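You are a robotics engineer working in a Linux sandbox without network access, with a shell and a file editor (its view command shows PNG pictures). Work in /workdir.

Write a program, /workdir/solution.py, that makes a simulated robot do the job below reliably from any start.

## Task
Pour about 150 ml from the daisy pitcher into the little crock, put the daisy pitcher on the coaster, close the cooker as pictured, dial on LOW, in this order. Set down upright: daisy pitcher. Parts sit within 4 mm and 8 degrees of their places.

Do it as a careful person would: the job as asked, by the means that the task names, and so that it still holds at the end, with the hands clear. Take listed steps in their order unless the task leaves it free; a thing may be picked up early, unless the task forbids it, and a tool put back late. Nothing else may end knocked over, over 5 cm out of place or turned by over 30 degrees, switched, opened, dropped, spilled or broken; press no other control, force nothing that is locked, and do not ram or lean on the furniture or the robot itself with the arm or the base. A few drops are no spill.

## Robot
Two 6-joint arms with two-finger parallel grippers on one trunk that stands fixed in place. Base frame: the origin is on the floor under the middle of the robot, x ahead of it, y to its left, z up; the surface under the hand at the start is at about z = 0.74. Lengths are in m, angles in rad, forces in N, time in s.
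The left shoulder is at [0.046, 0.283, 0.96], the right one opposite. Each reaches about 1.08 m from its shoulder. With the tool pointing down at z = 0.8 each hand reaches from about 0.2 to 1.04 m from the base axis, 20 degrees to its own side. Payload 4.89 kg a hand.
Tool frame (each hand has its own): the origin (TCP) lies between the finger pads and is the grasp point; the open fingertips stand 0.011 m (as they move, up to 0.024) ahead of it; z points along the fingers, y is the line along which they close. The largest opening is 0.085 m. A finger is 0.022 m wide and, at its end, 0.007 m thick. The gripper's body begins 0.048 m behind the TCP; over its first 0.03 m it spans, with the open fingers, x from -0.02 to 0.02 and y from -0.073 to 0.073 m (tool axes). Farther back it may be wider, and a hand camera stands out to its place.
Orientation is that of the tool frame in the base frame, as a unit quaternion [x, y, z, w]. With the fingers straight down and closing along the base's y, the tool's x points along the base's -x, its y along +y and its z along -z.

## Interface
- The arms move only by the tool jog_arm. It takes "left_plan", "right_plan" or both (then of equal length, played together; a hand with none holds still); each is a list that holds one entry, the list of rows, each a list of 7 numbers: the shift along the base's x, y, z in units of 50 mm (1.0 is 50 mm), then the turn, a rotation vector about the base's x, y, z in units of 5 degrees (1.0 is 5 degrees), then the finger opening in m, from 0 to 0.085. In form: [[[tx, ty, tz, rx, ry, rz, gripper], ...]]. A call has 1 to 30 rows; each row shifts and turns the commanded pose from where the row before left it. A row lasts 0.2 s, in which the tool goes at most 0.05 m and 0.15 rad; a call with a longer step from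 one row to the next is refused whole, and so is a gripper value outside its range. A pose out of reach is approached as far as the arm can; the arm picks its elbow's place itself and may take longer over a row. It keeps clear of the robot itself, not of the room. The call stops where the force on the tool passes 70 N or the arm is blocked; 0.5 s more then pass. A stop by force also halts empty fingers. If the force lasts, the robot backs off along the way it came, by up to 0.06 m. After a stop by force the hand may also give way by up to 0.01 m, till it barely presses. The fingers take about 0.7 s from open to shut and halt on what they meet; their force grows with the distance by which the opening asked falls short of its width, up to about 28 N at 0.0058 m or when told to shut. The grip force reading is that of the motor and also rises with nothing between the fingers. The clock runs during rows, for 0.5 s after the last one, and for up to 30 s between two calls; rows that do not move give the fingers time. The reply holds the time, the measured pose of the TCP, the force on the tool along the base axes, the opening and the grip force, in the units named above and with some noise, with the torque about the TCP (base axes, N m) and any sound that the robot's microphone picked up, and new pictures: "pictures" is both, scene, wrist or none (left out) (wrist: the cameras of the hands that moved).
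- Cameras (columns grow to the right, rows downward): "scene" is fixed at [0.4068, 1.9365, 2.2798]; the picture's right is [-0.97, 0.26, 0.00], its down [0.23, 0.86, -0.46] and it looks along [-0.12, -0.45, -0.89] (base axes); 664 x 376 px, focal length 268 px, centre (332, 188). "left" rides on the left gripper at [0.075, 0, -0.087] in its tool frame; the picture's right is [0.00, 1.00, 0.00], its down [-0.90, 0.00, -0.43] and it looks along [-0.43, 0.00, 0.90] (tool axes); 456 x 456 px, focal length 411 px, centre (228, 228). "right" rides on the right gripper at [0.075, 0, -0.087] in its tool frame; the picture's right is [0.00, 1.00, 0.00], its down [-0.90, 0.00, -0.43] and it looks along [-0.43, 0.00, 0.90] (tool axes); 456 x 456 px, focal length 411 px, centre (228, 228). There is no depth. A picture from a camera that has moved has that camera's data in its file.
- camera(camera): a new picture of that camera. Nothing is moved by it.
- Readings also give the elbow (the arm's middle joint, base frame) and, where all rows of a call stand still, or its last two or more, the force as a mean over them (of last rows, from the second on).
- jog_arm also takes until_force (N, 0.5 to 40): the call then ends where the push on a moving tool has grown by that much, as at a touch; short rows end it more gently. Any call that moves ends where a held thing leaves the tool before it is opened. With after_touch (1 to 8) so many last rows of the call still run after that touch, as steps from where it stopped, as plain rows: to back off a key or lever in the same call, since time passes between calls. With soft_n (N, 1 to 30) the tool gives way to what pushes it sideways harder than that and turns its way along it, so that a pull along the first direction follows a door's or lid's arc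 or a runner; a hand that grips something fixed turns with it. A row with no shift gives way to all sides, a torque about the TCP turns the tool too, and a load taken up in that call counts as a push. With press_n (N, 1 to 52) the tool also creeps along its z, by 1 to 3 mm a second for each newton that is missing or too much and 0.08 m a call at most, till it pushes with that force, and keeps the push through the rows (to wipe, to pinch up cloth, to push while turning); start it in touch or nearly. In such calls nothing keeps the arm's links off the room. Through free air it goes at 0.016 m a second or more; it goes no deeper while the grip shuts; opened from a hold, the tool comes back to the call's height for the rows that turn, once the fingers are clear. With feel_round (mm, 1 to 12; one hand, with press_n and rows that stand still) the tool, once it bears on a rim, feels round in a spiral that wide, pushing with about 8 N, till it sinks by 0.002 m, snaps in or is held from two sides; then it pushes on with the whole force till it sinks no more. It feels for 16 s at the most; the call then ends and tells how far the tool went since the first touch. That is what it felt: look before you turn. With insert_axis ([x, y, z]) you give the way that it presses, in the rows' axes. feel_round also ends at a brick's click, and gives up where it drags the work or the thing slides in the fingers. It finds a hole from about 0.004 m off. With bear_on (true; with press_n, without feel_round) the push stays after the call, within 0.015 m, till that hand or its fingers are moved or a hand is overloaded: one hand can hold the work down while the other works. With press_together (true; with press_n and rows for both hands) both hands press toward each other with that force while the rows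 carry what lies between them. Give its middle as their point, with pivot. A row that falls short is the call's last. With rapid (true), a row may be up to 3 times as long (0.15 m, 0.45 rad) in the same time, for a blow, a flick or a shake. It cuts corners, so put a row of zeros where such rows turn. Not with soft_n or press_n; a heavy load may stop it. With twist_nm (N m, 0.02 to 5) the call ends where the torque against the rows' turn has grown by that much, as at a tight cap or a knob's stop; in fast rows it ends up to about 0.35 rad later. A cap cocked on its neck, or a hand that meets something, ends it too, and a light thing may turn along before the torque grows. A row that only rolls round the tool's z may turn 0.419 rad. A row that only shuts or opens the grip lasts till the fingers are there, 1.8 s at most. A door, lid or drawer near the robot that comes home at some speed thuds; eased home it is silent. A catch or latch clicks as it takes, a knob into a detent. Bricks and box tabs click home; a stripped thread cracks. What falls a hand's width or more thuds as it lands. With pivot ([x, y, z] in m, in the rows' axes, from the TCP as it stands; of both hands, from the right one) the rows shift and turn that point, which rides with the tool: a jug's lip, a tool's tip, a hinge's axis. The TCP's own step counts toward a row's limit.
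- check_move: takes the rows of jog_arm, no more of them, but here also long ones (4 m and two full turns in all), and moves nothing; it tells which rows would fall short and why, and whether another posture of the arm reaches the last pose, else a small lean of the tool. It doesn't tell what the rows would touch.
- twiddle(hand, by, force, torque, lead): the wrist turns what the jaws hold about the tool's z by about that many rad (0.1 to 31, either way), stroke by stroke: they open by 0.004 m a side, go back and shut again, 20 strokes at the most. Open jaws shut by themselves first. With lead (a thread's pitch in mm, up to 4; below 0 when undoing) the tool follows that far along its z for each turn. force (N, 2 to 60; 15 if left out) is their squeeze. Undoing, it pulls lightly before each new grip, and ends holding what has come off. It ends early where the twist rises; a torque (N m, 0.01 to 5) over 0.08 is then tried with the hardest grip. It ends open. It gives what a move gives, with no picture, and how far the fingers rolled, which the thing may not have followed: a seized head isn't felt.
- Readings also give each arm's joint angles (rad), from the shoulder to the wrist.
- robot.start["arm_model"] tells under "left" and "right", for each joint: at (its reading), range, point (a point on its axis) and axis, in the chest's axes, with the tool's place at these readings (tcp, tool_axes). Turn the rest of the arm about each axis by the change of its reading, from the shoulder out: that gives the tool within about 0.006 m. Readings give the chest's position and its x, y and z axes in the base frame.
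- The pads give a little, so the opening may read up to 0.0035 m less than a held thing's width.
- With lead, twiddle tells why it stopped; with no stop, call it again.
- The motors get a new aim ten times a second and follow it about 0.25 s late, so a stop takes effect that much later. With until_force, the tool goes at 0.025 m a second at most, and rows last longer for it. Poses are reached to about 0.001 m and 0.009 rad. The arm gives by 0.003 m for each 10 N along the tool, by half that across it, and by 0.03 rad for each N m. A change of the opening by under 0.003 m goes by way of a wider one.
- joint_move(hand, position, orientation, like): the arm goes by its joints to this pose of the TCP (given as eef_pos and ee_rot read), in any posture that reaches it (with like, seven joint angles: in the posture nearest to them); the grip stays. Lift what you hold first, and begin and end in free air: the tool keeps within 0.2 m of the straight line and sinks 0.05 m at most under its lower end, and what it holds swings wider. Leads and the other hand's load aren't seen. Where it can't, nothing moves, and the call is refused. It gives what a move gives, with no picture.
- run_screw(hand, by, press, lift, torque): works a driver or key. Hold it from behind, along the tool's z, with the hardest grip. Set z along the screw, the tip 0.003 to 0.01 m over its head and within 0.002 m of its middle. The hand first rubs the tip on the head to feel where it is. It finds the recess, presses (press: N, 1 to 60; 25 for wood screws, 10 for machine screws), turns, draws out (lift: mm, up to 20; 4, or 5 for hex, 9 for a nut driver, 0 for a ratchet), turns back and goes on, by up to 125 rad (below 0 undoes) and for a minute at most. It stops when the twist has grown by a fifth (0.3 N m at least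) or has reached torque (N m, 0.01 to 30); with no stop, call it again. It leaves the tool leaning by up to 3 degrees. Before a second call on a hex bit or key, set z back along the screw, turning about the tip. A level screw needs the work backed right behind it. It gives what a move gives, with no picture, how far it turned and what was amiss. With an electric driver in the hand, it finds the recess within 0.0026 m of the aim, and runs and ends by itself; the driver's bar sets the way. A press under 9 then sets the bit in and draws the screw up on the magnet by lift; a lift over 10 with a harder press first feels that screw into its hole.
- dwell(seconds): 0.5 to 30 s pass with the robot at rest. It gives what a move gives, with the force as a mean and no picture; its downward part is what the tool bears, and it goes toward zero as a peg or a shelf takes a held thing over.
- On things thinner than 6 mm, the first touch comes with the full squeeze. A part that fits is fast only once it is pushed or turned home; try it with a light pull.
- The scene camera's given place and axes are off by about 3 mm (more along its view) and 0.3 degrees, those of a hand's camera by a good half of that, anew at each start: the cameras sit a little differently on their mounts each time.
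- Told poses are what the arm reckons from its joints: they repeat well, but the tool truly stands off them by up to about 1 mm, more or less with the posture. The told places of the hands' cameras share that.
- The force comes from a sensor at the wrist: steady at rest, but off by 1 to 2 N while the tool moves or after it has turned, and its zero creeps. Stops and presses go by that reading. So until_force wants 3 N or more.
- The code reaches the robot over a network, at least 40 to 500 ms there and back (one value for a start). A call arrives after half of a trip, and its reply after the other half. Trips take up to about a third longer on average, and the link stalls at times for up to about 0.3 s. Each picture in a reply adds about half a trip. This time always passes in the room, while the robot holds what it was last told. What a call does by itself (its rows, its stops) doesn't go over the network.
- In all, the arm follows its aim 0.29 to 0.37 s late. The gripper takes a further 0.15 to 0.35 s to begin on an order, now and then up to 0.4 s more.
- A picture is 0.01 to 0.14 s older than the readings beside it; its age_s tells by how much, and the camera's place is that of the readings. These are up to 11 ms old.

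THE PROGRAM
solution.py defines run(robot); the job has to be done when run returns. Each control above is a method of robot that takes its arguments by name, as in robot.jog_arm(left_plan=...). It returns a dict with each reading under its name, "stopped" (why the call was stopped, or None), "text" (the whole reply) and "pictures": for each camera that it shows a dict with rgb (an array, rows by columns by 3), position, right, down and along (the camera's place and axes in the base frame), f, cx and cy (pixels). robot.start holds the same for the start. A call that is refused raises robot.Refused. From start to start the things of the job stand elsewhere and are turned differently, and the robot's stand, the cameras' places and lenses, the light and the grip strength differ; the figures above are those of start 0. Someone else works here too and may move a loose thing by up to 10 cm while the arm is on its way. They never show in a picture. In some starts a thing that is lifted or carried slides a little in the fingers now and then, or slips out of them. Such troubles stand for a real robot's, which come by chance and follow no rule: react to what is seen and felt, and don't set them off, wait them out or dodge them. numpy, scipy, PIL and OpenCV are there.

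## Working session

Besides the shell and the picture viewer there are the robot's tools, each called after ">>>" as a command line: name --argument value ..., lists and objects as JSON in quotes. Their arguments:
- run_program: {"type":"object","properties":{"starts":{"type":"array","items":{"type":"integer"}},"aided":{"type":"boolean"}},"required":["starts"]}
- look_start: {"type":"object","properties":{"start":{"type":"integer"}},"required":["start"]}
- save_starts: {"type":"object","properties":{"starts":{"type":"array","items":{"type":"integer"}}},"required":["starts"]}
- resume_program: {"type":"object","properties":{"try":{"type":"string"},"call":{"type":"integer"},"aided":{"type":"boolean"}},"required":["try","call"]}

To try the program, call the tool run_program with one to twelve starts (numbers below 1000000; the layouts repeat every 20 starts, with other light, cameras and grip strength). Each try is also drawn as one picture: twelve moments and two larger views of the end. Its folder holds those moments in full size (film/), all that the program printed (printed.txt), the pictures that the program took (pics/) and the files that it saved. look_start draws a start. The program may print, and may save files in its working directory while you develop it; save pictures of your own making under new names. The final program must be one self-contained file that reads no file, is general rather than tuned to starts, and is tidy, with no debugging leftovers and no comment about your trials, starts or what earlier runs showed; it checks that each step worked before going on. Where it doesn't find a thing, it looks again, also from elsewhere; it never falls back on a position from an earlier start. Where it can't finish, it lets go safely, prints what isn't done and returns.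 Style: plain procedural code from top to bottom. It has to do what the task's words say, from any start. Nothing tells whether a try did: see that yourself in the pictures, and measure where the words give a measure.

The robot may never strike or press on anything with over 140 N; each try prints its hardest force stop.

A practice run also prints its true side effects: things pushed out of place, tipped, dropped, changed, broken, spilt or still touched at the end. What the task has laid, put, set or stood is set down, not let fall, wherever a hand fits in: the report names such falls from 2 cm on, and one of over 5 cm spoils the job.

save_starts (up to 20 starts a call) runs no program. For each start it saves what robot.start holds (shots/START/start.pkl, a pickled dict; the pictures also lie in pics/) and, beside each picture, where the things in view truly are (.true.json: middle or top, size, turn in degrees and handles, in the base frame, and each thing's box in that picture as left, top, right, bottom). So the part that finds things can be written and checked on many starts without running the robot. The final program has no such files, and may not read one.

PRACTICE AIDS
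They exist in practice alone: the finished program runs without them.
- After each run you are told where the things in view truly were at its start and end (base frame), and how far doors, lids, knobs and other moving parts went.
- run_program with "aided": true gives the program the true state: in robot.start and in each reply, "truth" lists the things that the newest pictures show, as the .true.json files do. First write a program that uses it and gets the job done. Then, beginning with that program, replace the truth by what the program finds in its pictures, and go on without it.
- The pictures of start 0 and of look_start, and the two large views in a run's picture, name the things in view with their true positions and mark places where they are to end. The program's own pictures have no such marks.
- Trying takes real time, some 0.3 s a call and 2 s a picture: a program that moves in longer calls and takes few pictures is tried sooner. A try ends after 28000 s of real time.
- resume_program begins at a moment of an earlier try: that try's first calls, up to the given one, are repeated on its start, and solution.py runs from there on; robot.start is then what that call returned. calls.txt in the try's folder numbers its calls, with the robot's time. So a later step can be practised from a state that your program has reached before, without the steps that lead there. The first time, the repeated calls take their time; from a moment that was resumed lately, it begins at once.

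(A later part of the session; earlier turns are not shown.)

View /workdir/view/a.png

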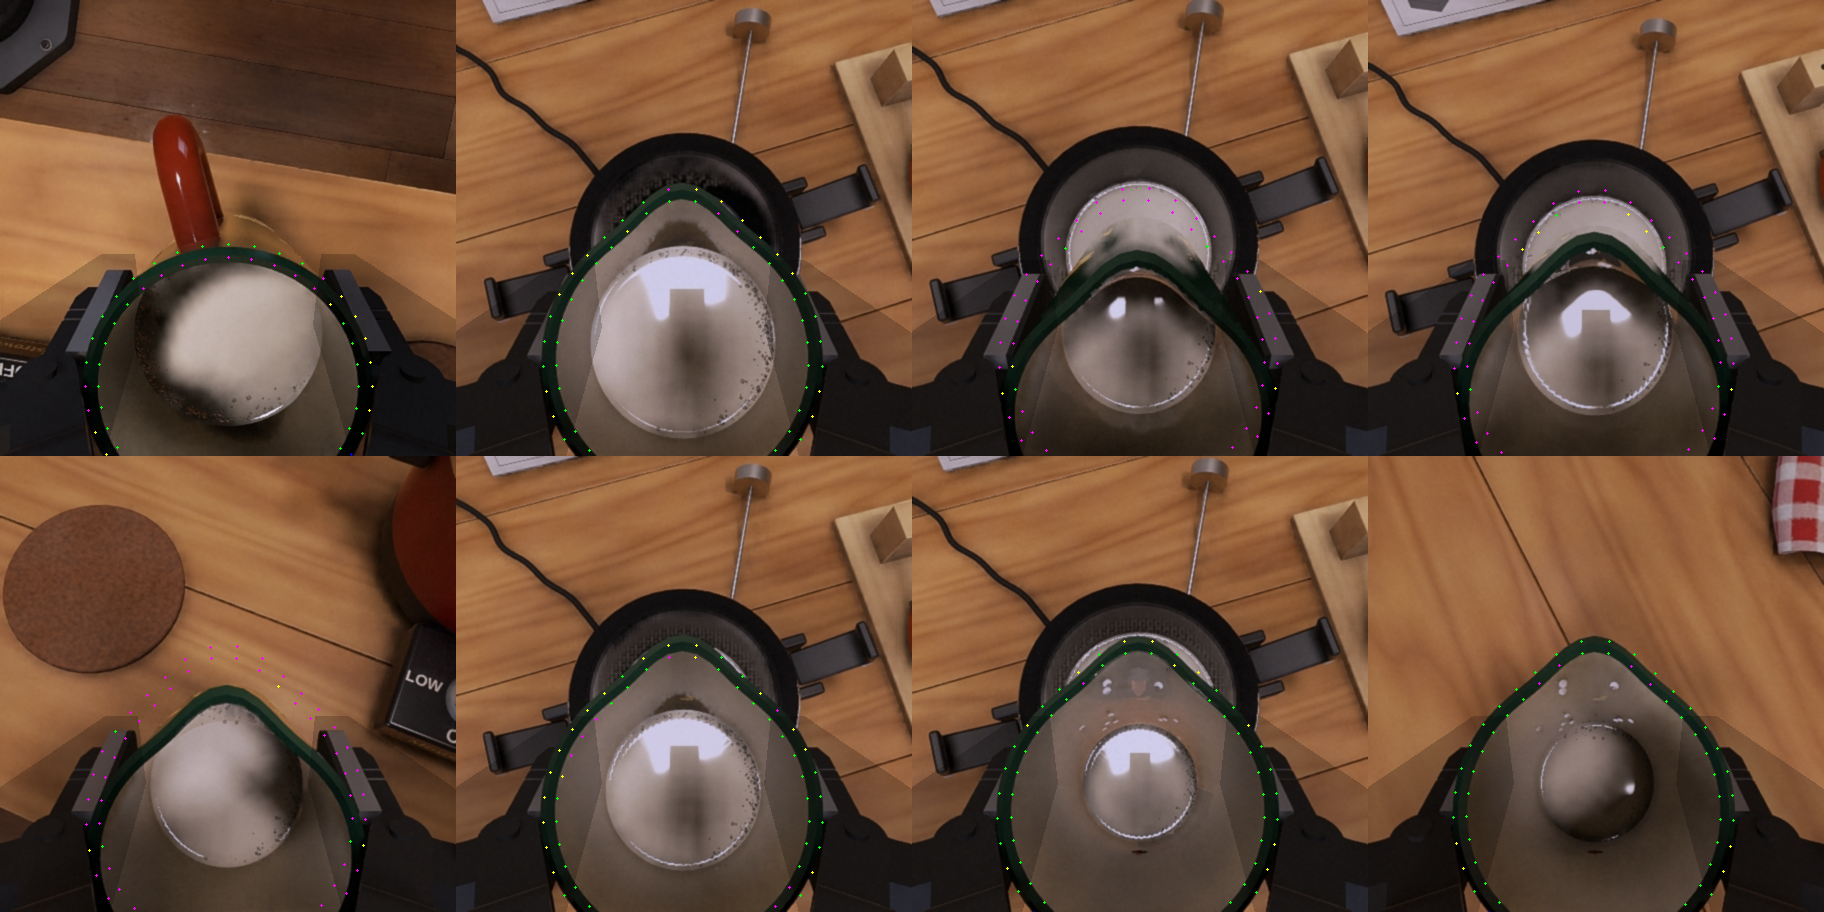

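```bash
cd /workdir && wc -l parts/*.py && cat parts/00_head.py parts/10_geom.py parts/20_arm.py
```

```text
   54 parts/00_head.py
  105 parts/10_geom.py
   82 parts/20_arm.py
  231 parts/30_motion.py
  165 parts/40_vision.py
  155 parts/45_things.py
  254 parts/50_find.py
  255 parts/60_pour.py
  371 parts/70_close.py
   64 parts/90_run.py
 1736 total
"""Fill and close the little slow cooker.

Pours 150 ml from the daisy pitcher into the crock, stands the pitcher on the coaster,
then follows the leaflet: seal, lid, both clips, thermometer, dial on LOW.
Everything is found with the two hand cameras. Lengths are in m, bearings in degrees.
"""

import itertools

import cv2
import numpy as np
from scipy import ndimage
from scipy.optimize import brentq, least_squares
from scipy.spatial.transform import Rotation

UP = np.array([0.0, 0.0, 1.0])

# The robot.
HANDS = ("left", "right")
OTHER = {"left": "right", "right": "left"}
SIDE = {"left": -1, "right": 1}
UPPER_ARM, FOREARM, WRIST_ACROSS, WRIST_LINK, WRIST_TO_TCP = 0.425, 0.392, 0.134, 0.1, 0.242
JOINT_LOW = np.array([-1.9, -1.2, 0.25, -1.05, 0.35, -2.98])
JOINT_HIGH = np.array([1.9, 1.8, 2.75, 4.2, 2.8, 2.98])
WIDE_OPEN = 0.085
MOUNT = np.eye(4)   # a hand's camera in its tool frame
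MOUNT[:3, :3] = Rotation.from_euler("zy", [90, -25.5], degrees=True).as_matrix()
MOUNT[:3, 3] = 0.075, 0.0, -0.087

# The things, as heights above the floor and as sizes.
TABLE = 0.74
CROCK_TOP, FLANGE_RADIUS, COOKER_RADIUS = TABLE + 0.112, 0.0697, 0.075
HINGE_OUT, HINGE_DOWN, CLIP_OPEN, CLIP_WIDTH = 0.083, 0.03, 70.0, 0.024
DIAL = np.array([0.102, 0.0, -0.066])   # the middle of the dial's top, from the crock's
DIAL_LOW = 90.0   # clockwise from OFF
PITCHER_RADIUS, PITCHER_BORE, PITCHER_HEIGHT, PITCHER_DEPTH, SPOUT_OUT = 0.0287, 0.026, 0.12, 0.116, 0.0355
SPOUT_SILL = 0.111   # above the pitcher's floor
COASTER_RADIUS, COASTER_TOP = 0.056, TABLE + 0.006
SEAL_INNER, SEAL_OUTER, SEAL_SEATED = 0.0595, 0.069, TABLE + 0.116
LID_RADIUS, KNOB_RADIUS, KNOB_SEATED = 0.07, 0.0138, TABLE + 0.156
HEAD_RADIUS, HEAD_THICKNESS = 0.017, 0.012
PROBE_TIP = np.array([0.111, 0.0, 0.0])
NEEDLE_PICTURED = -70.0   # the bearing of the thermometer's needle in the leaflet, from the dial's side

POUR_ML = 150.0

state = {}   # the robot, its newest readings, what its hands hold and how far the job has come
scene = {}   # the poses (4 x 4) in which the things were last seen


class Trouble(Exception):
    """A step could not be done."""


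# ---------------------------------------------------------------- geometry

def unit(v):
    v = np.asarray(v, float)
    return v / np.maximum(np.linalg.norm(v, axis=-1, keepdims=True), 1e-12)


def heading(degrees):
    """Level unit vectors at these bearings."""
    a = np.radians(degrees)
    return np.stack([np.cos(a), np.sin(a), np.zeros_like(a)], -1)


def bearing(v):
    return float(np.degrees(np.arctan2(v[1], v[0])))


def wrap(degrees):
    return (degrees + 180.0) % 360.0 - 180.0


def angle_between(a, b):
    return float(np.degrees(np.arccos(np.clip(unit(a) @ unit(b), -1, 1))))


def at_height(point, z):
    return np.array([point[0], point[1], z], float)


def level_gap(a, b):
    return float(np.hypot(a[0] - b[0], a[1] - b[1]))


def frame(origin, z, x):
    """A 4 x 4 pose with this z axis, and its x axis as near to x as can be."""
    z = unit(z)
    x = unit(x - z * np.dot(x, z))
    pose = np.eye(4)
    pose[:3] = np.column_stack([x, np.cross(z, x), z, origin])
    return pose


def standing(origin, toward=0.0):
    """An upright pose with its x axis at this bearing."""
    return frame(origin, UP, heading(toward))


def facing(pose):
    return bearing(pose[:3, 0])


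def backed(tool, distance):
    return shifted(tool, -distance * tool[:3, 2])


def shifted(pose, shift):
    pose = pose.copy()
    pose[:3, 3] += shift
    return pose


def turned(pose, axis, degrees, about):
    """The pose turned round an axis through the point `about`."""
    turn = np.eye(4)
    turn[:3, :3] = Rotation.from_rotvec(unit(axis) * np.radians(degrees)).as_matrix()
    turn[:3, 3] = about - turn[:3, :3] @ about
    return turn @ pose


def apply(pose, points):
    return np.asarray(points, float) @ pose[:3, :3].T + pose[:3, 3]


def difference(a, b):
    """The shift and the rotation vector that lead from pose a to pose b."""
    return b[:3, 3] - a[:3, 3], Rotation.from_matrix(b[:3, :3] @ a[:3, :3].T).as_rotvec()


def line(a, b, step=0.04, turn=0.12, ease=False):
    """Poses on the straight way from a (left out) to b."""
    shift, spin = difference(a, b)
    rows = max(np.linalg.norm(shift) / step, np.linalg.norm(spin) / turn)
    count = max(1, int(np.ceil(rows * (1.5 if ease else 1.0))))
    part = np.arange(1, count + 1) / count
    if ease:
        part = part * part * (3 - 2 * part)
    poses = np.tile(a, (count, 1, 1))
    poses[:, :3, 3] += part[:, None] * shift
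    poses[:, :3, :3] = Rotation.from_rotvec(part[:, None] * spin).as_matrix() @ a[:3, :3]
    return list(poses)


def tool_pose(point, side, lean=0.0, ahead=0.0):
    """The tool pointing down with its camera toward the bearing `side`, its fingers
    swung that way by `lean` degrees, and `point` lying `ahead` of the TCP."""
    s, c = np.sin(np.radians(lean)), np.cos(np.radians(lean))
    z = s * heading(side) - c * UP
    return frame(point - ahead * z, z, c * heading(side) + s * UP)


def fingertip(opening):
    """How far the fingertips stand ahead of the TCP at this opening."""
    return np.sqrt(0.05715 ** 2 - (opening / 2 - 0.005) ** 2) - 0.0328


# ---------------------------------------------------------------- arm model

def arm_points(hand, joints):
    """Shoulder, elbow, three wrist points and the tool pose for rows of six joint angles."""
    q = np.atleast_2d(joints).T[:, :, None]
    s = SIDE[hand]
    out = heading(np.degrees(s * q[0, :, 0]))
    across = np.cross(UP, out)
    shoulder = state["shoulder"][hand] + 0 * out
    elbow = shoulder + UPPER_ARM * (np.sin(q[1]) * out + np.cos(q[1]) * UP)
    wrist1 = elbow + FOREARM * (np.sin(q[1] + q[2]) * out + np.cos(q[1] + q[2]) * UP)
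    wrist2 = wrist1 + s * WRIST_ACROSS * across
    dip = q[1] + q[2] - q[3]
    link = np.cos(dip) * out - np.sin(dip) * UP
    wrist3 = wrist2 + WRIST_LINK * link
    z = -np.sin(q[4]) * np.cross(link, across) + s * np.cos(q[4]) * across
    x = -np.cos(q[5]) * link - s * np.sin(q[5]) * np.cross(z, link)
    tool = np.tile(np.eye(4), (len(z), 1, 1))
    tool[:, :3] = np.stack([x, np.cross(z, x), z, wrist3 + WRIST_TO_TCP * z], -1)
    return shoulder, elbow, wrist1, wrist2, wrist3, tool


def solve_joints(hand, poses):
    """Elbow-up joint angles for tool poses, and how far (rad) each stays from the arm's limits."""
    poses = np.reshape(poses, (-1, 4, 4))
    s = SIDE[hand]
    x, z = poses[:, :3, 0], poses[:, :3, 2]
    wrist = poses[:, :3, 3] - WRIST_TO_TCP * z - state["shoulder"][hand]
    spread = np.maximum(np.hypot(wrist[:, 0], wrist[:, 1]), WRIST_ACROSS)
    swing = np.arctan2(wrist[:, 1], wrist[:, 0]) - np.arcsin(s * WRIST_ACROSS / spread)
    out = heading(np.degrees(swing))
    across = np.cross(UP, out)
    sideways = np.sum(z * across, 1)
    link = unit(np.cross(z, across))
    dip = np.arctan2(-link[:, 2], np.sum(link * out, 1))
    wrist1 = wrist - WRIST_LINK * link
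    far, high = np.sum(wrist1 * out, 1), wrist1[:, 2]
    bend = (far ** 2 + high ** 2 - UPPER_ARM ** 2 - FOREARM ** 2) / (2 * UPPER_ARM * FOREARM)
    elbow = np.arccos(np.clip(bend, -1, 1))
    lift = np.arctan2(far, high) - np.arctan2(FOREARM * np.sin(elbow), UPPER_ARM + FOREARM * np.cos(elbow))
    roll = np.arctan2(-s * np.sum(x * np.cross(z, link), 1), -np.sum(x * link, 1))
    joints = np.column_stack([s * swing, lift, elbow, lift + elbow - dip,
                              np.arccos(np.clip(s * sideways, -1, 1)), roll])
    spare = np.minimum(joints - JOINT_LOW, JOINT_HIGH - joints).min(1)
    return joints, np.where(spread < 0.25, -1.0, spare)


def hand_balls(opening):
    """The gripper and its camera as balls (x, y, z, radius) in the tool frame; the pads come first."""
    tip, half = fingertip(opening), opening / 2
    knuckle = np.array([0, 0.053 + 0.1 * opening, -0.063 - 0.25 * opening, 0.012])
    joint = np.array([0.006, half + 0.024, tip - 0.05, 0.01])
    finger = np.array([[0.008, half + 0.0035, tip - 0.003, 0.0038], [0.005, half + 0.007, tip - 0.019, 0.007],
                       [0.003, half + 0.01, tip - 0.036, 0.01], [0.011, half + 0.008, tip - 0.05, 0.009],
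                       joint, (joint + knuckle) / 2, knuckle])
    mirrors = np.array([[a, b, 1, 1] for a in (1, -1) for b in (1, -1)])
    body = [[0, 0.014, -0.066, 0.021], [0, -0.014, -0.066, 0.021], [0, 0, -0.12, 0.044], [0, 0, -0.175, 0.046],
            [0, 0, -0.242, 0.06], [-0.042, 0, -0.1, 0.025], [0.08, 0, -0.099, 0.026]]
    return np.vstack([(finger[:, None] * mirrors).reshape(-1, 4), body])


def arm_balls(hand, joints, opening, load=()):
    """Centres (rows of joints, balls, 3) and radii of balls that cover a hand, its arm and its load."""
    shoulder, elbow, wrist1, wrist2, _, tool = arm_points(hand, joints)
    local = np.vstack([hand_balls(opening), np.reshape(load, (-1, 4))])
    near = np.einsum("nij,bj->nbi", tool[:, :3, :3], local[:, :3]) + tool[:, None, :3, 3]
    links = [wrist2] + [wrist1 + t * (elbow - wrist1) for t in np.linspace(0, 1, 6)]
    links += [elbow + wrist2 - wrist1 + t * (shoulder - elbow) for t in np.linspace(0, 1, 5)]
    radii = np.concatenate([local[:, 3], [0.062] * 2, [0.05] * 4, [0.07] * 6])
    return np.concatenate([near, np.stack(links, 1)], 1), radii


def solid_distance(points, solid):
    """Distance from points to a box (pose, three half sizes) or an upright cylinder (pose, two)."""
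    pose, half = solid
    local = np.abs((points - pose[:3, 3]) @ pose[:3, :3])
    if len(half) == 2:
        local = np.stack([np.hypot(local[..., 0], local[..., 1]), local[..., 2]], -1)
    over = local - half
    return np.linalg.norm(np.maximum(over, 0), axis=-1) + np.minimum(over.max(-1), 0)
```

```bash
cd /workdir && cat parts/30_motion.py parts/40_vision.py
```

```text
# ---------------------------------------------------------------- keeping clear

# The things' frames have z up. Cooker: middle of the crock's top, x to the dial. Pitcher: middle of
# the rim, x to the spout. Thermometer: middle of the head, x to the tip. Leaflet: middle of its foot,
# x to the reader. Board: top of its block, x along the board. The others: middle of the top.
# Their parts are boxes (three half sizes) and cylinders (radius, half height) round a middle.
SHAPES = {
    "cooker": [("cooker", (0, 0, -0.056), (COOKER_RADIUS, 0.056)), ("cooker", (0, 0, -0.03), (0.021, 0.091, 0.008)),
               ("panel", (0.1, 0, -0.098), (0.03, 0.04, 0.014)), ("dial", (0.102, 0, -0.075), (0.016, 0.009))],
    "pitcher": [("pitcher", (0, 0, -0.06), (PITCHER_RADIUS, 0.06)), ("handle", (-0.044, 0, -0.053), (0.017, 0.005, 0.036))],
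    "coaster": [("coaster", (0, 0, -0.003), (COASTER_RADIUS, 0.003))],
    "seal": [("seal", (0, 0, -0.004), (SEAL_OUTER, 0.004))],
    "lid": [("lid", (0, 0, -0.041), (LID_RADIUS, 0.009)), ("knob", (0, 0, -0.016), (KNOB_RADIUS, 0.016))],
    "thermometer": [("thermometer", (0, 0, 0), (0.006, 0.016, 0.016)), ("thermometer", (0.056, 0, 0), (0.055, 0.002, 0.002))],
    "board": [("block", (0, 0, -0.028), (0.015, 0.015, 0.028)), ("board", (0.14, 0.045, -0.05), (0.178, 0.085, 0.005))],
    "wall": [("wall", (-0.5, 0, 0), (0.5, 0.9, 1.5))],
}

# Balls (x, y, z, radius) that cover a thing while it is carried.
BALLS = {
    "pitcher": np.array([[0, 0, -z, 0.031] for z in (0.02, 0.045, 0.07, 0.095)]
                        + [[-0.05, 0, -z, 0.016] for z in (0.03, 0.06)]
                        + [[*0.022 * heading(a)[:2], -0.111, 0.009] for a in (0.0, 90.0, 180.0, 270.0)]),
    "seal": np.array([[*0.064 * heading(a)[:2], -0.004, 0.008] for a in np.arange(0.0, 360.0, 20.0)]),
    "lid": np.array([[*0.056 * heading(a)[:2], -0.038, 0.015] for a in np.arange(0.0, 360.0, 30.0)]),
    "thermometer": np.array([[x, 0, 0, 0.004] for x in np.linspace(0.02, PROBE_TIP[0], 8)]),
}


def clip_pose(side, angle):
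    """A clip in the cooker's frame: origin on its hinge, z along its arm, x outward."""
    hinge = HINGE_OUT * heading(side) - HINGE_DOWN * UP
    return turned(standing(hinge, side), heading(side + 90), angle, hinge)


def carried(name, in_hand):
    return np.column_stack([apply(in_hand, BALLS[name][:, :3]), BALLS[name][:, 3]])


def load_of(hand):
    return carried(*state["held"][hand]) if hand in state["held"] else ()


def solids():
    """What the arms must keep clear of, as (name, solid) pairs."""
    def part(pose, middle, half):
        return shifted(pose, pose[:3, :3] @ middle), half

    found = [("table", part(np.eye(4), (0.6, 0, TABLE - 0.5), (2, 2, 0.5))),
             ("trunk", part(np.eye(4), (-0.03, 0, 0.7), (0.17, 0.55, 0.1)))]
    for name, pose in scene.items():
        found += [(label, part(pose, middle, half)) for label, middle, half in SHAPES.get(name, [])]
    if "cooker" in scene:
        for side, angle in state["clips"].items():
            clip = scene["cooker"] @ clip_pose(side, angle)
            found += [("clips", part(clip, (0, 0, 0.023), (0.003, 0.012, 0.023))),
                      ("clips", part(clip, (-0.004, 0, 0.043), (0.02, 0.012, 0.004)))]
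    if "leaflet" in scene:
        foot = scene["leaflet"]
        found.append(("leaflet", part(turned(foot, foot[:3, 1], -28, foot[:3, 3]), (-0.075, 0, 0.15), (0.08, 0.22, 0.155))))
    return found


def clearance(hand, joints, opening, load=(), skip=(), other=False):
    """The least distance from the arm and its load to anything else, for each row of joints."""
    centres, radii = arm_balls(hand, joints, opening, load)
    gaps = []
    for name, solid in solids():
        if name not in skip:
            gaps.append((solid_distance(centres, solid) - radii).min(1))
    own = np.linalg.norm(centres[:, :-12, None] - centres[:, None, -10:], axis=-1)
    gaps.append((own - radii[:-12, None] - radii[-10:]).min((1, 2)) + 0.01)
    if other:
        far = OTHER[hand]
        theirs, sizes = arm_balls(far, joints_of(far), width_of(far), load_of(far))
        apart = np.linalg.norm(centres[:, :, None] - theirs[0], axis=-1) - radii[:, None] - sizes
        gaps.append(apart.min((1, 2)) - 0.015)
    return np.min(gaps, 0)


def strain(hand, poses, opening, load=(), skip=(), other=False, joined=True):
    """How awkward a run of tool poses is: 0 with room to spare, inf if it can't be done."""
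    joints, spare = solve_joints(hand, poses)
    if spare.min() < 0 or (joined and np.abs(np.diff(joints, axis=0)).max(initial=0) > 1.3):
        return np.inf
    room = clearance(hand, joints, opening, load, skip, other).min()
    if room < 0.002:
        return np.inf
    return 2 * max(0.0, 1 - spare.min() / 0.3) ** 2 + 5 * max(0.0, 1 - room / 0.025) ** 2


def cheapest(options, extra_cost):
    """The (cost, *choice) option that is cheapest with extra_cost(*choice) added; None if none works."""
    best, least = None, np.inf
    for cost, *choice in sorted(options, key=lambda option: option[0]):
        if cost >= least:
            break
        cost += extra_cost(*choice)
        if cost < least:
            best, least = choice, cost
    return best


# ---------------------------------------------------------------- moving

def pose_of(hand):
    pose = np.eye(4)
    pose[:3, :3] = Rotation.from_quat(state["readings"][hand + "_ee_rot"]).as_matrix()
    pose[:3, 3] = state["readings"][hand + "_eef_pos"]
    return pose


def joints_of(hand):
    return np.delete(state["readings"][hand + "_joint angles"], 2)


def width_of(hand):
    return state["readings"][hand + "_grip_width"]


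def play(hand, poses, rest=0, **options):
    """Lead the tool through the poses, one row each, then rest. Returns why it stopped, or None."""
    rows, last = [], pose_of(hand)
    for pose in poses:
        for part in line(last, pose, 0.048, 0.145):
            shift, spin = difference(last, part)
            rows.append([*(shift / 0.05), *(np.degrees(spin) / 5)])
            last = part
    rows = [[float(v) for v in [*row, state["opening"][hand]]] for row in rows + [[0] * 6] * rest]
    for first in range(0, len(rows), 30):
        reply = state["robot"].jog_arm(**{hand + "_plan": [rows[first:first + 30]]}, **options)
        state["readings"] = reply
        if hand in state["held"] and width_of(hand) < 0.6 * state["held width"]:
            name, in_hand = state["held"].pop(hand)
            state["lost"][name] = pose_of(hand) @ in_hand
            raise Trouble(f"the {name} slipped out of the fingers")
        if reply["stopped"]:
            return reply["stopped"]
    return None


def go(hand, pose, step=0.035, **options):
    return play(hand, line(pose_of(hand), pose, step, ease="until_force" not in options), **options)


def settle(hand, pose, point=(0, 0, 0), within=0.0006):
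    """Nudge the tool until the point that it carries (tool axes) is where `pose` would put it."""
    for _ in range(3):
        miss = apply(pose, point) - apply(pose_of(hand), point)
        if np.abs(miss).max() < within or play(hand, [shifted(pose_of(hand), 0.8 * miss)]):
            return


def set_grip(hand, opening):
    state["opening"][hand] = opening
    play(hand, [], rest=4)
    return width_of(hand)


def joint_line(stations):
    """Rows of joint angles that lead through the stations."""
    rows = [stations[0]]
    for a, b in zip(stations, stations[1:]):
        count = max(2, int(np.ceil(np.abs((b - a) * [2, 2, 1.5, 1, 1, 1]).max() / 0.09)))
        part = np.arange(1, count + 1)[:, None] / count
        rows += list(a + (b - a) * part * part * (3 - 2 * part))
    return np.array(rows)


def free_route(hand, goal):
    """Joint angles along a clear way to the goal pose, or None."""
    start = pose_of(hand)

    def raised(pose, lift):
        inward = unit(at_height(state["shoulder"][hand] - pose[:3, 3], 0))
        for pull in (0.0, 0.4, 1.0):
            joints, spare = solve_joints(hand, shifted(pose, lift * (UP + pull * inward)))
            if lift and spare[0] > 0:
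                return [joints[0]]
        return []

    ends, spare = solve_joints(hand, [start, goal])
    alone, shared = (clearance(hand, ends[1:], width_of(hand), load_of(hand), other=other)[0] for other in (False, True))
    if spare[1] < -0.05 or shared < min(alone, 0.02):
        return None
    tucked = np.array([ends[:, 0].mean(), -0.1, 1.5, 1.4, np.pi / 2, ends[:, 5].mean()])
    lifts = sorted(itertools.product((0.0, 0.08, 0.18), repeat=2), key=sum)
    plain = [raised(start, rise) + middle + raised(goal, drop) for middle in ([], [tucked]) for rise, drop in lifts]
    chance = np.random.default_rng(0)
    roundabout = [list(np.clip(ends + chance.normal(0, wide, (2, 6)), JOINT_LOW, JOINT_HIGH)) for wide in np.linspace(0.1, 0.5, 100)]
    for wanted, stations in [*itertools.product((0.035, 0.012), plain), *itertools.product((0.025,), roundabout)]:
        route = joint_line([ends[0], *stations, ends[1]])
        room = clearance(hand, route, max(width_of(hand), state["opening"][hand]), load_of(hand), other=True)
        places = arm_points(hand, route)[-1][:, :3, 3]
        allowed = [room[end] - 0.004 + 0.2 * np.linalg.norm(places - places[end], axis=1) for end in (0, -1)]
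        if np.all(room >= np.minimum(wanted, np.minimum(*allowed))):
            return route
    return None


def travel(hand, goal, turns=2):
    """Take the tool to a pose by a clear way. The hands make way for each other, by so many turns at most."""
    route = free_route(hand, goal)
    if route is None and turns and OTHER[hand] not in state["held"]:
        park(OTHER[hand], turns - 1)
        route = free_route(hand, goal)
    if route is None:
        raise Trouble(f"there is no clear way for the {hand} hand")
    stopped = play(hand, list(arm_points(hand, route[1:])[-1]))
    if np.linalg.norm(difference(pose_of(hand), goal)[0]) > 0.01:
        raise Trouble(f"the {hand} hand was held up ({stopped})")


def park(hand, turns=1):
    """Draw a hand up and aside, out of the other one's way."""
    for swing in (15.0, 40.0, 65.0, 85.0):
        place = state["shoulder"][hand] + 0.36 * heading(-SIDE[hand] * swing) + 0.26 * UP
        if "cooker" not in scene or level_gap(place, scene["cooker"][:3, 3]) > 0.45:
            break
    if np.linalg.norm(pose_of(hand)[:3, 3] - place) > 0.02:
        travel(hand, tool_pose(place, 180 - SIDE[hand] * swing), turns)


def reach(hand, goal, opening):
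    """Travel with the fingers at this opening, and with the other hand out of the way."""
    park(OTHER[hand])
    if opening != state["opening"][hand]:
        set_grip(hand, opening)
    travel(hand, goal)


# ---------------------------------------------------------------- matching outlines to pictures
# An outline is an array of edge points of a thing, in the thing's own frame. Each row holds the
# point, the way that the edge runs (with the outside on its right), how far it bulges out to that
# side (for the flank of a rod), and how the inside differs from the outside: weights for red, green
# and blue, as multiples of the table's colour, and one for a difference of any kind.

LIGHT = np.array([3.0, 2.0, 0.0, 0.0])
DARK = -LIGHT
GREY = np.array([-3.0, 0.0, 3.0, 0.0])
RED = np.array([12.0, -12.0, 0.0, 0.0])
UNLIKE = np.array([0.0, 0.0, 0.0, 3.0])


def curve(points, tint, bulge=0.0):
    return np.hstack([points, unit(np.gradient(points, axis=0)), np.tile([bulge, *tint], (len(points), 1))])


def ring(radius, z, tint, count=48):
    return curve(radius * heading(np.arange(-1, count + 1) * 360 / count) + z * UP, tint)[1:-1]


def edge(a, b, tint, count=6):
    return curve(np.linspace(a, b, count), tint)


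def rod(points, radius, tint):
    return np.vstack([curve(points, tint, radius), curve(points[::-1], tint, radius)])


def both_sides(*parts):
    half = np.vstack(parts)
    return np.vstack([half, half * [1, -1, 1, -1, 1, -1, 1, 1, 1, 1, 1]])


def placed(pose, outline):
    return np.hstack([apply(pose, outline[:, :3]), outline[:, 3:6] @ pose[:3, :3].T, outline[:, 6:]])


def eye(view):
    return view["camera"][:3, 3]


def pixel_of(view, local):
    return view["centre"] + view["f"] * local[..., :2] / np.maximum(local[..., 2:], 1e-3)


def project(view, points):
    return pixel_of(view, apply(np.linalg.inv(view["camera"]), points))


def on_level(view, pixels, z):
    flat = (np.asarray(pixels, float) - view["centre"]) / view["f"]
    rays = np.concatenate([flat, np.ones_like(flat[..., :1])], -1) @ view["camera"][:3, :3].T
    return eye(view) + rays * (z - eye(view)[2]) / np.minimum(rays[..., 2:], -0.05)


def sample(image, pixels):
    """Bilinear values at pixel positions of any shape; zero outside the picture."""
    flat = np.asarray(pixels, np.float32).reshape(-1, 2)
    grid = np.pad(flat, ((0, -len(flat) % 512), (0, 0))).reshape(-1, 512, 2)
    values = cv2.remap(image, grid, None, cv2.INTER_LINEAR)
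    return values.reshape(-1, *image.shape[2:])[:len(flat)].reshape(*np.shape(pixels)[:-1], *image.shape[2:])


def contrasts(view, outline, poses, blur):
    """For each pose and edge point: how well the picture shows that edge (-1 to 1), and whether it is in sight."""
    local = np.float32(np.linalg.inv(view["camera"]) @ poses)
    outline, turns = np.float32(outline), np.swapaxes(local[:, :3, :3], 1, 2)
    points = outline[:, :3] @ turns + local[:, None, :3, 3]
    out = unit(np.cross(points, outline[:, 3:6] @ turns))
    taps = [points + (outline[:, 6:7] + side * blur / view["f"] * points[..., 2:]) * out for side in (-1, 1)]
    inside, outside = (sample(view["colours"], pixel_of(view, tap)) for tap in taps)
    change = (inside - outside)[..., :3]
    strength = (change * outline[:, 7:10]).sum(-1) + outline[:, 10] * np.abs(change).max(-1)
    between_fingers = np.abs(points[..., 0]) < view["opening"] / 2 + 0.003
    seen = np.minimum(inside[..., 3], outside[..., 3]) > np.where(between_fingers, 0.49, 0.99)
    return seen * strength / np.hypot(strength, 0.8), seen


def match(views, outline, poses, blur=2.0):
    """How well (up to 1) the pictures show the outline at each pose; what is out of sight counts a little."""
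    poses = np.reshape(poses, (-1, 4, 4))
    parts = [contrasts(view, outline, poses, blur) for view in views]
    return np.mean([(value + 0.2 * ~seen).mean(1) for value, seen in parts], 0)


def support(views, outline, pose):
    """The match of those edge points that are in sight; 0 if too few of them are."""
    values, seen = np.concatenate([contrasts(view, outline, pose[None], 2.0) for view in views], 2)
    return values.sum() / seen.sum() if seen.sum() > 0.2 * len(outline) else 0.0


def best_of(views, pose, values, outline_at):
    """(value, match) of the value whose outline the pictures show best."""
    merits = [support(views, outline_at(value), pose) for value in values]
    return values[int(np.argmax(merits))], max(merits)


def refine(views, outline, pose, spread, axes=None, blur=4.0, rounds=14):
    """The nearby pose that matches best. It may shift along and turn round the axes of the frame
    `axes` (its own, if None) by about `spread`: three lengths and three angles."""
    axes = pose if axes is None else axes
    scale = np.array([*spread[:3], *np.radians(spread[3:])])
    chance = np.random.default_rng(0)

    def poses_at(steps):
        moves = np.tile(np.eye(4), (len(steps), 1, 1))
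        moves[:, :3, 3] = (steps * scale)[:, :3]
        moves[:, :3, :3] = Rotation.from_rotvec((steps * scale)[:, 3:]).as_matrix()
        return axes @ moves @ np.linalg.inv(axes) @ pose

    middle, scatter = np.zeros(6), np.diag(scale > 0).astype(float)
    for width in np.maximum(blur * 0.8 ** np.arange(rounds), 1.0):
        steps = chance.multivariate_normal(middle, scatter, 200)
        merit = match(views, outline, poses_at(steps), width) - 0.002 * (steps ** 2).sum(1)
        best = steps[np.argsort(-merit)[:20]]
        scatter = 0.3 * scatter + 0.7 * (best - middle).T @ (best - middle) / len(best)
        middle = best.mean(0)
    return poses_at(middle[None])[0]


def seen_near(view, outline, pose):
    """The pose, shifted a little along its x and y, at which the picture shows the outline; None if it doesn't."""
    seen = refine([view], outline, pose, (0.0015, 0.0015, 0, 0, 0, 0))
    return seen if support([view], outline, seen) > SURE and np.linalg.norm(difference(pose, seen)[0]) < 0.005 else None


def view_of(reply, hand):
    """A hand camera's picture: its colours as multiples of the wood's, and a mask that is 1 but for 0.5 on the fingers."""
    picture = reply["pictures"][hand]
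    camera = frame(np.zeros(3), picture["along"], np.array(picture["right"]))
    tool = camera @ np.linalg.inv(MOUNT)
    tool[:3, 3] = reply[hand + "_eef_pos"]
    rgb = cv2.GaussianBlur(np.asarray(picture["rgb"], np.float32), (0, 0), 0.7)
    warm = rgb[rgb[..., 0] >= np.minimum(1.4, (rgb[..., 0] / (rgb[..., 2] + 1)).max()) * rgb[..., 2]]
    wood = np.median(warm[warm[:, 0] >= np.median(warm[:, 0])], 0) + 10
    view = {"camera": tool @ state["mount"][hand], "tool": tool, "opening": reply[hand + "_grip_width"], "f": picture["f"],
            "centre": np.array([picture["cx"], picture["cy"]]) - 0.5}
    free = np.ones(rgb.shape[:2], np.float32)
    half, tip = view["opening"] / 2, fingertip(view["opening"])
    for side in (1, -1):
        corners = [(x, side * (half + y), tip + z) for x in (-0.013, 0.013)
                   for y, z in ((-0.001, 0.002), (0.009, 0.002), (-0.001, -0.05), (0.034, -0.05))]
        hull = cv2.convexHull(np.int32(project(view, apply(tool, corners))))
        cv2.fillConvexPoly(free, hull, 0.5)
    view["colours"] = np.dstack([rgb / wood, free]).astype(np.float32)
    return view


def calibrate(hand, replies):
    """Learn how the camera sits on its mount from where it sees the open fingers."""
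    half, tip = 0.0426, fingertip(0.0852)
    pads = both_sides(edge((-0.0107, half, tip - 0.034), (-0.0107, half, tip - 0.008), LIGHT, 10),
                      edge((-0.005, half, tip + 0.0008), (0.005, half, tip + 0.0008), LIGHT, 10),
                      edge((0.0094, half + 0.001, tip), (0.0094, half + 0.006, tip), UNLIKE, 10),
                      edge((0.011, half + 0.0067, tip - 0.007), (0.011, half + 0.0067, tip - 0.025), UNLIKE, 8),
                      edge((0.011, half + 0.0016, tip - 0.007), (0.011, half + 0.0016, tip - 0.034), LIGHT, 10))
    views = [dict(view_of(reply, hand), camera=MOUNT) for reply in replies]
    for view in views:
        view["colours"][..., 3] = 1
    seen = refine(views, pads, np.eye(4), (0.0016, 0.0016, 0.0025, 0.15, 0.15, 0.15), MOUNT, 10, 22)
    if match(views, pads, seen)[0] > 0.5:
        state["mount"][hand] = np.linalg.inv(seen) @ MOUNT
```

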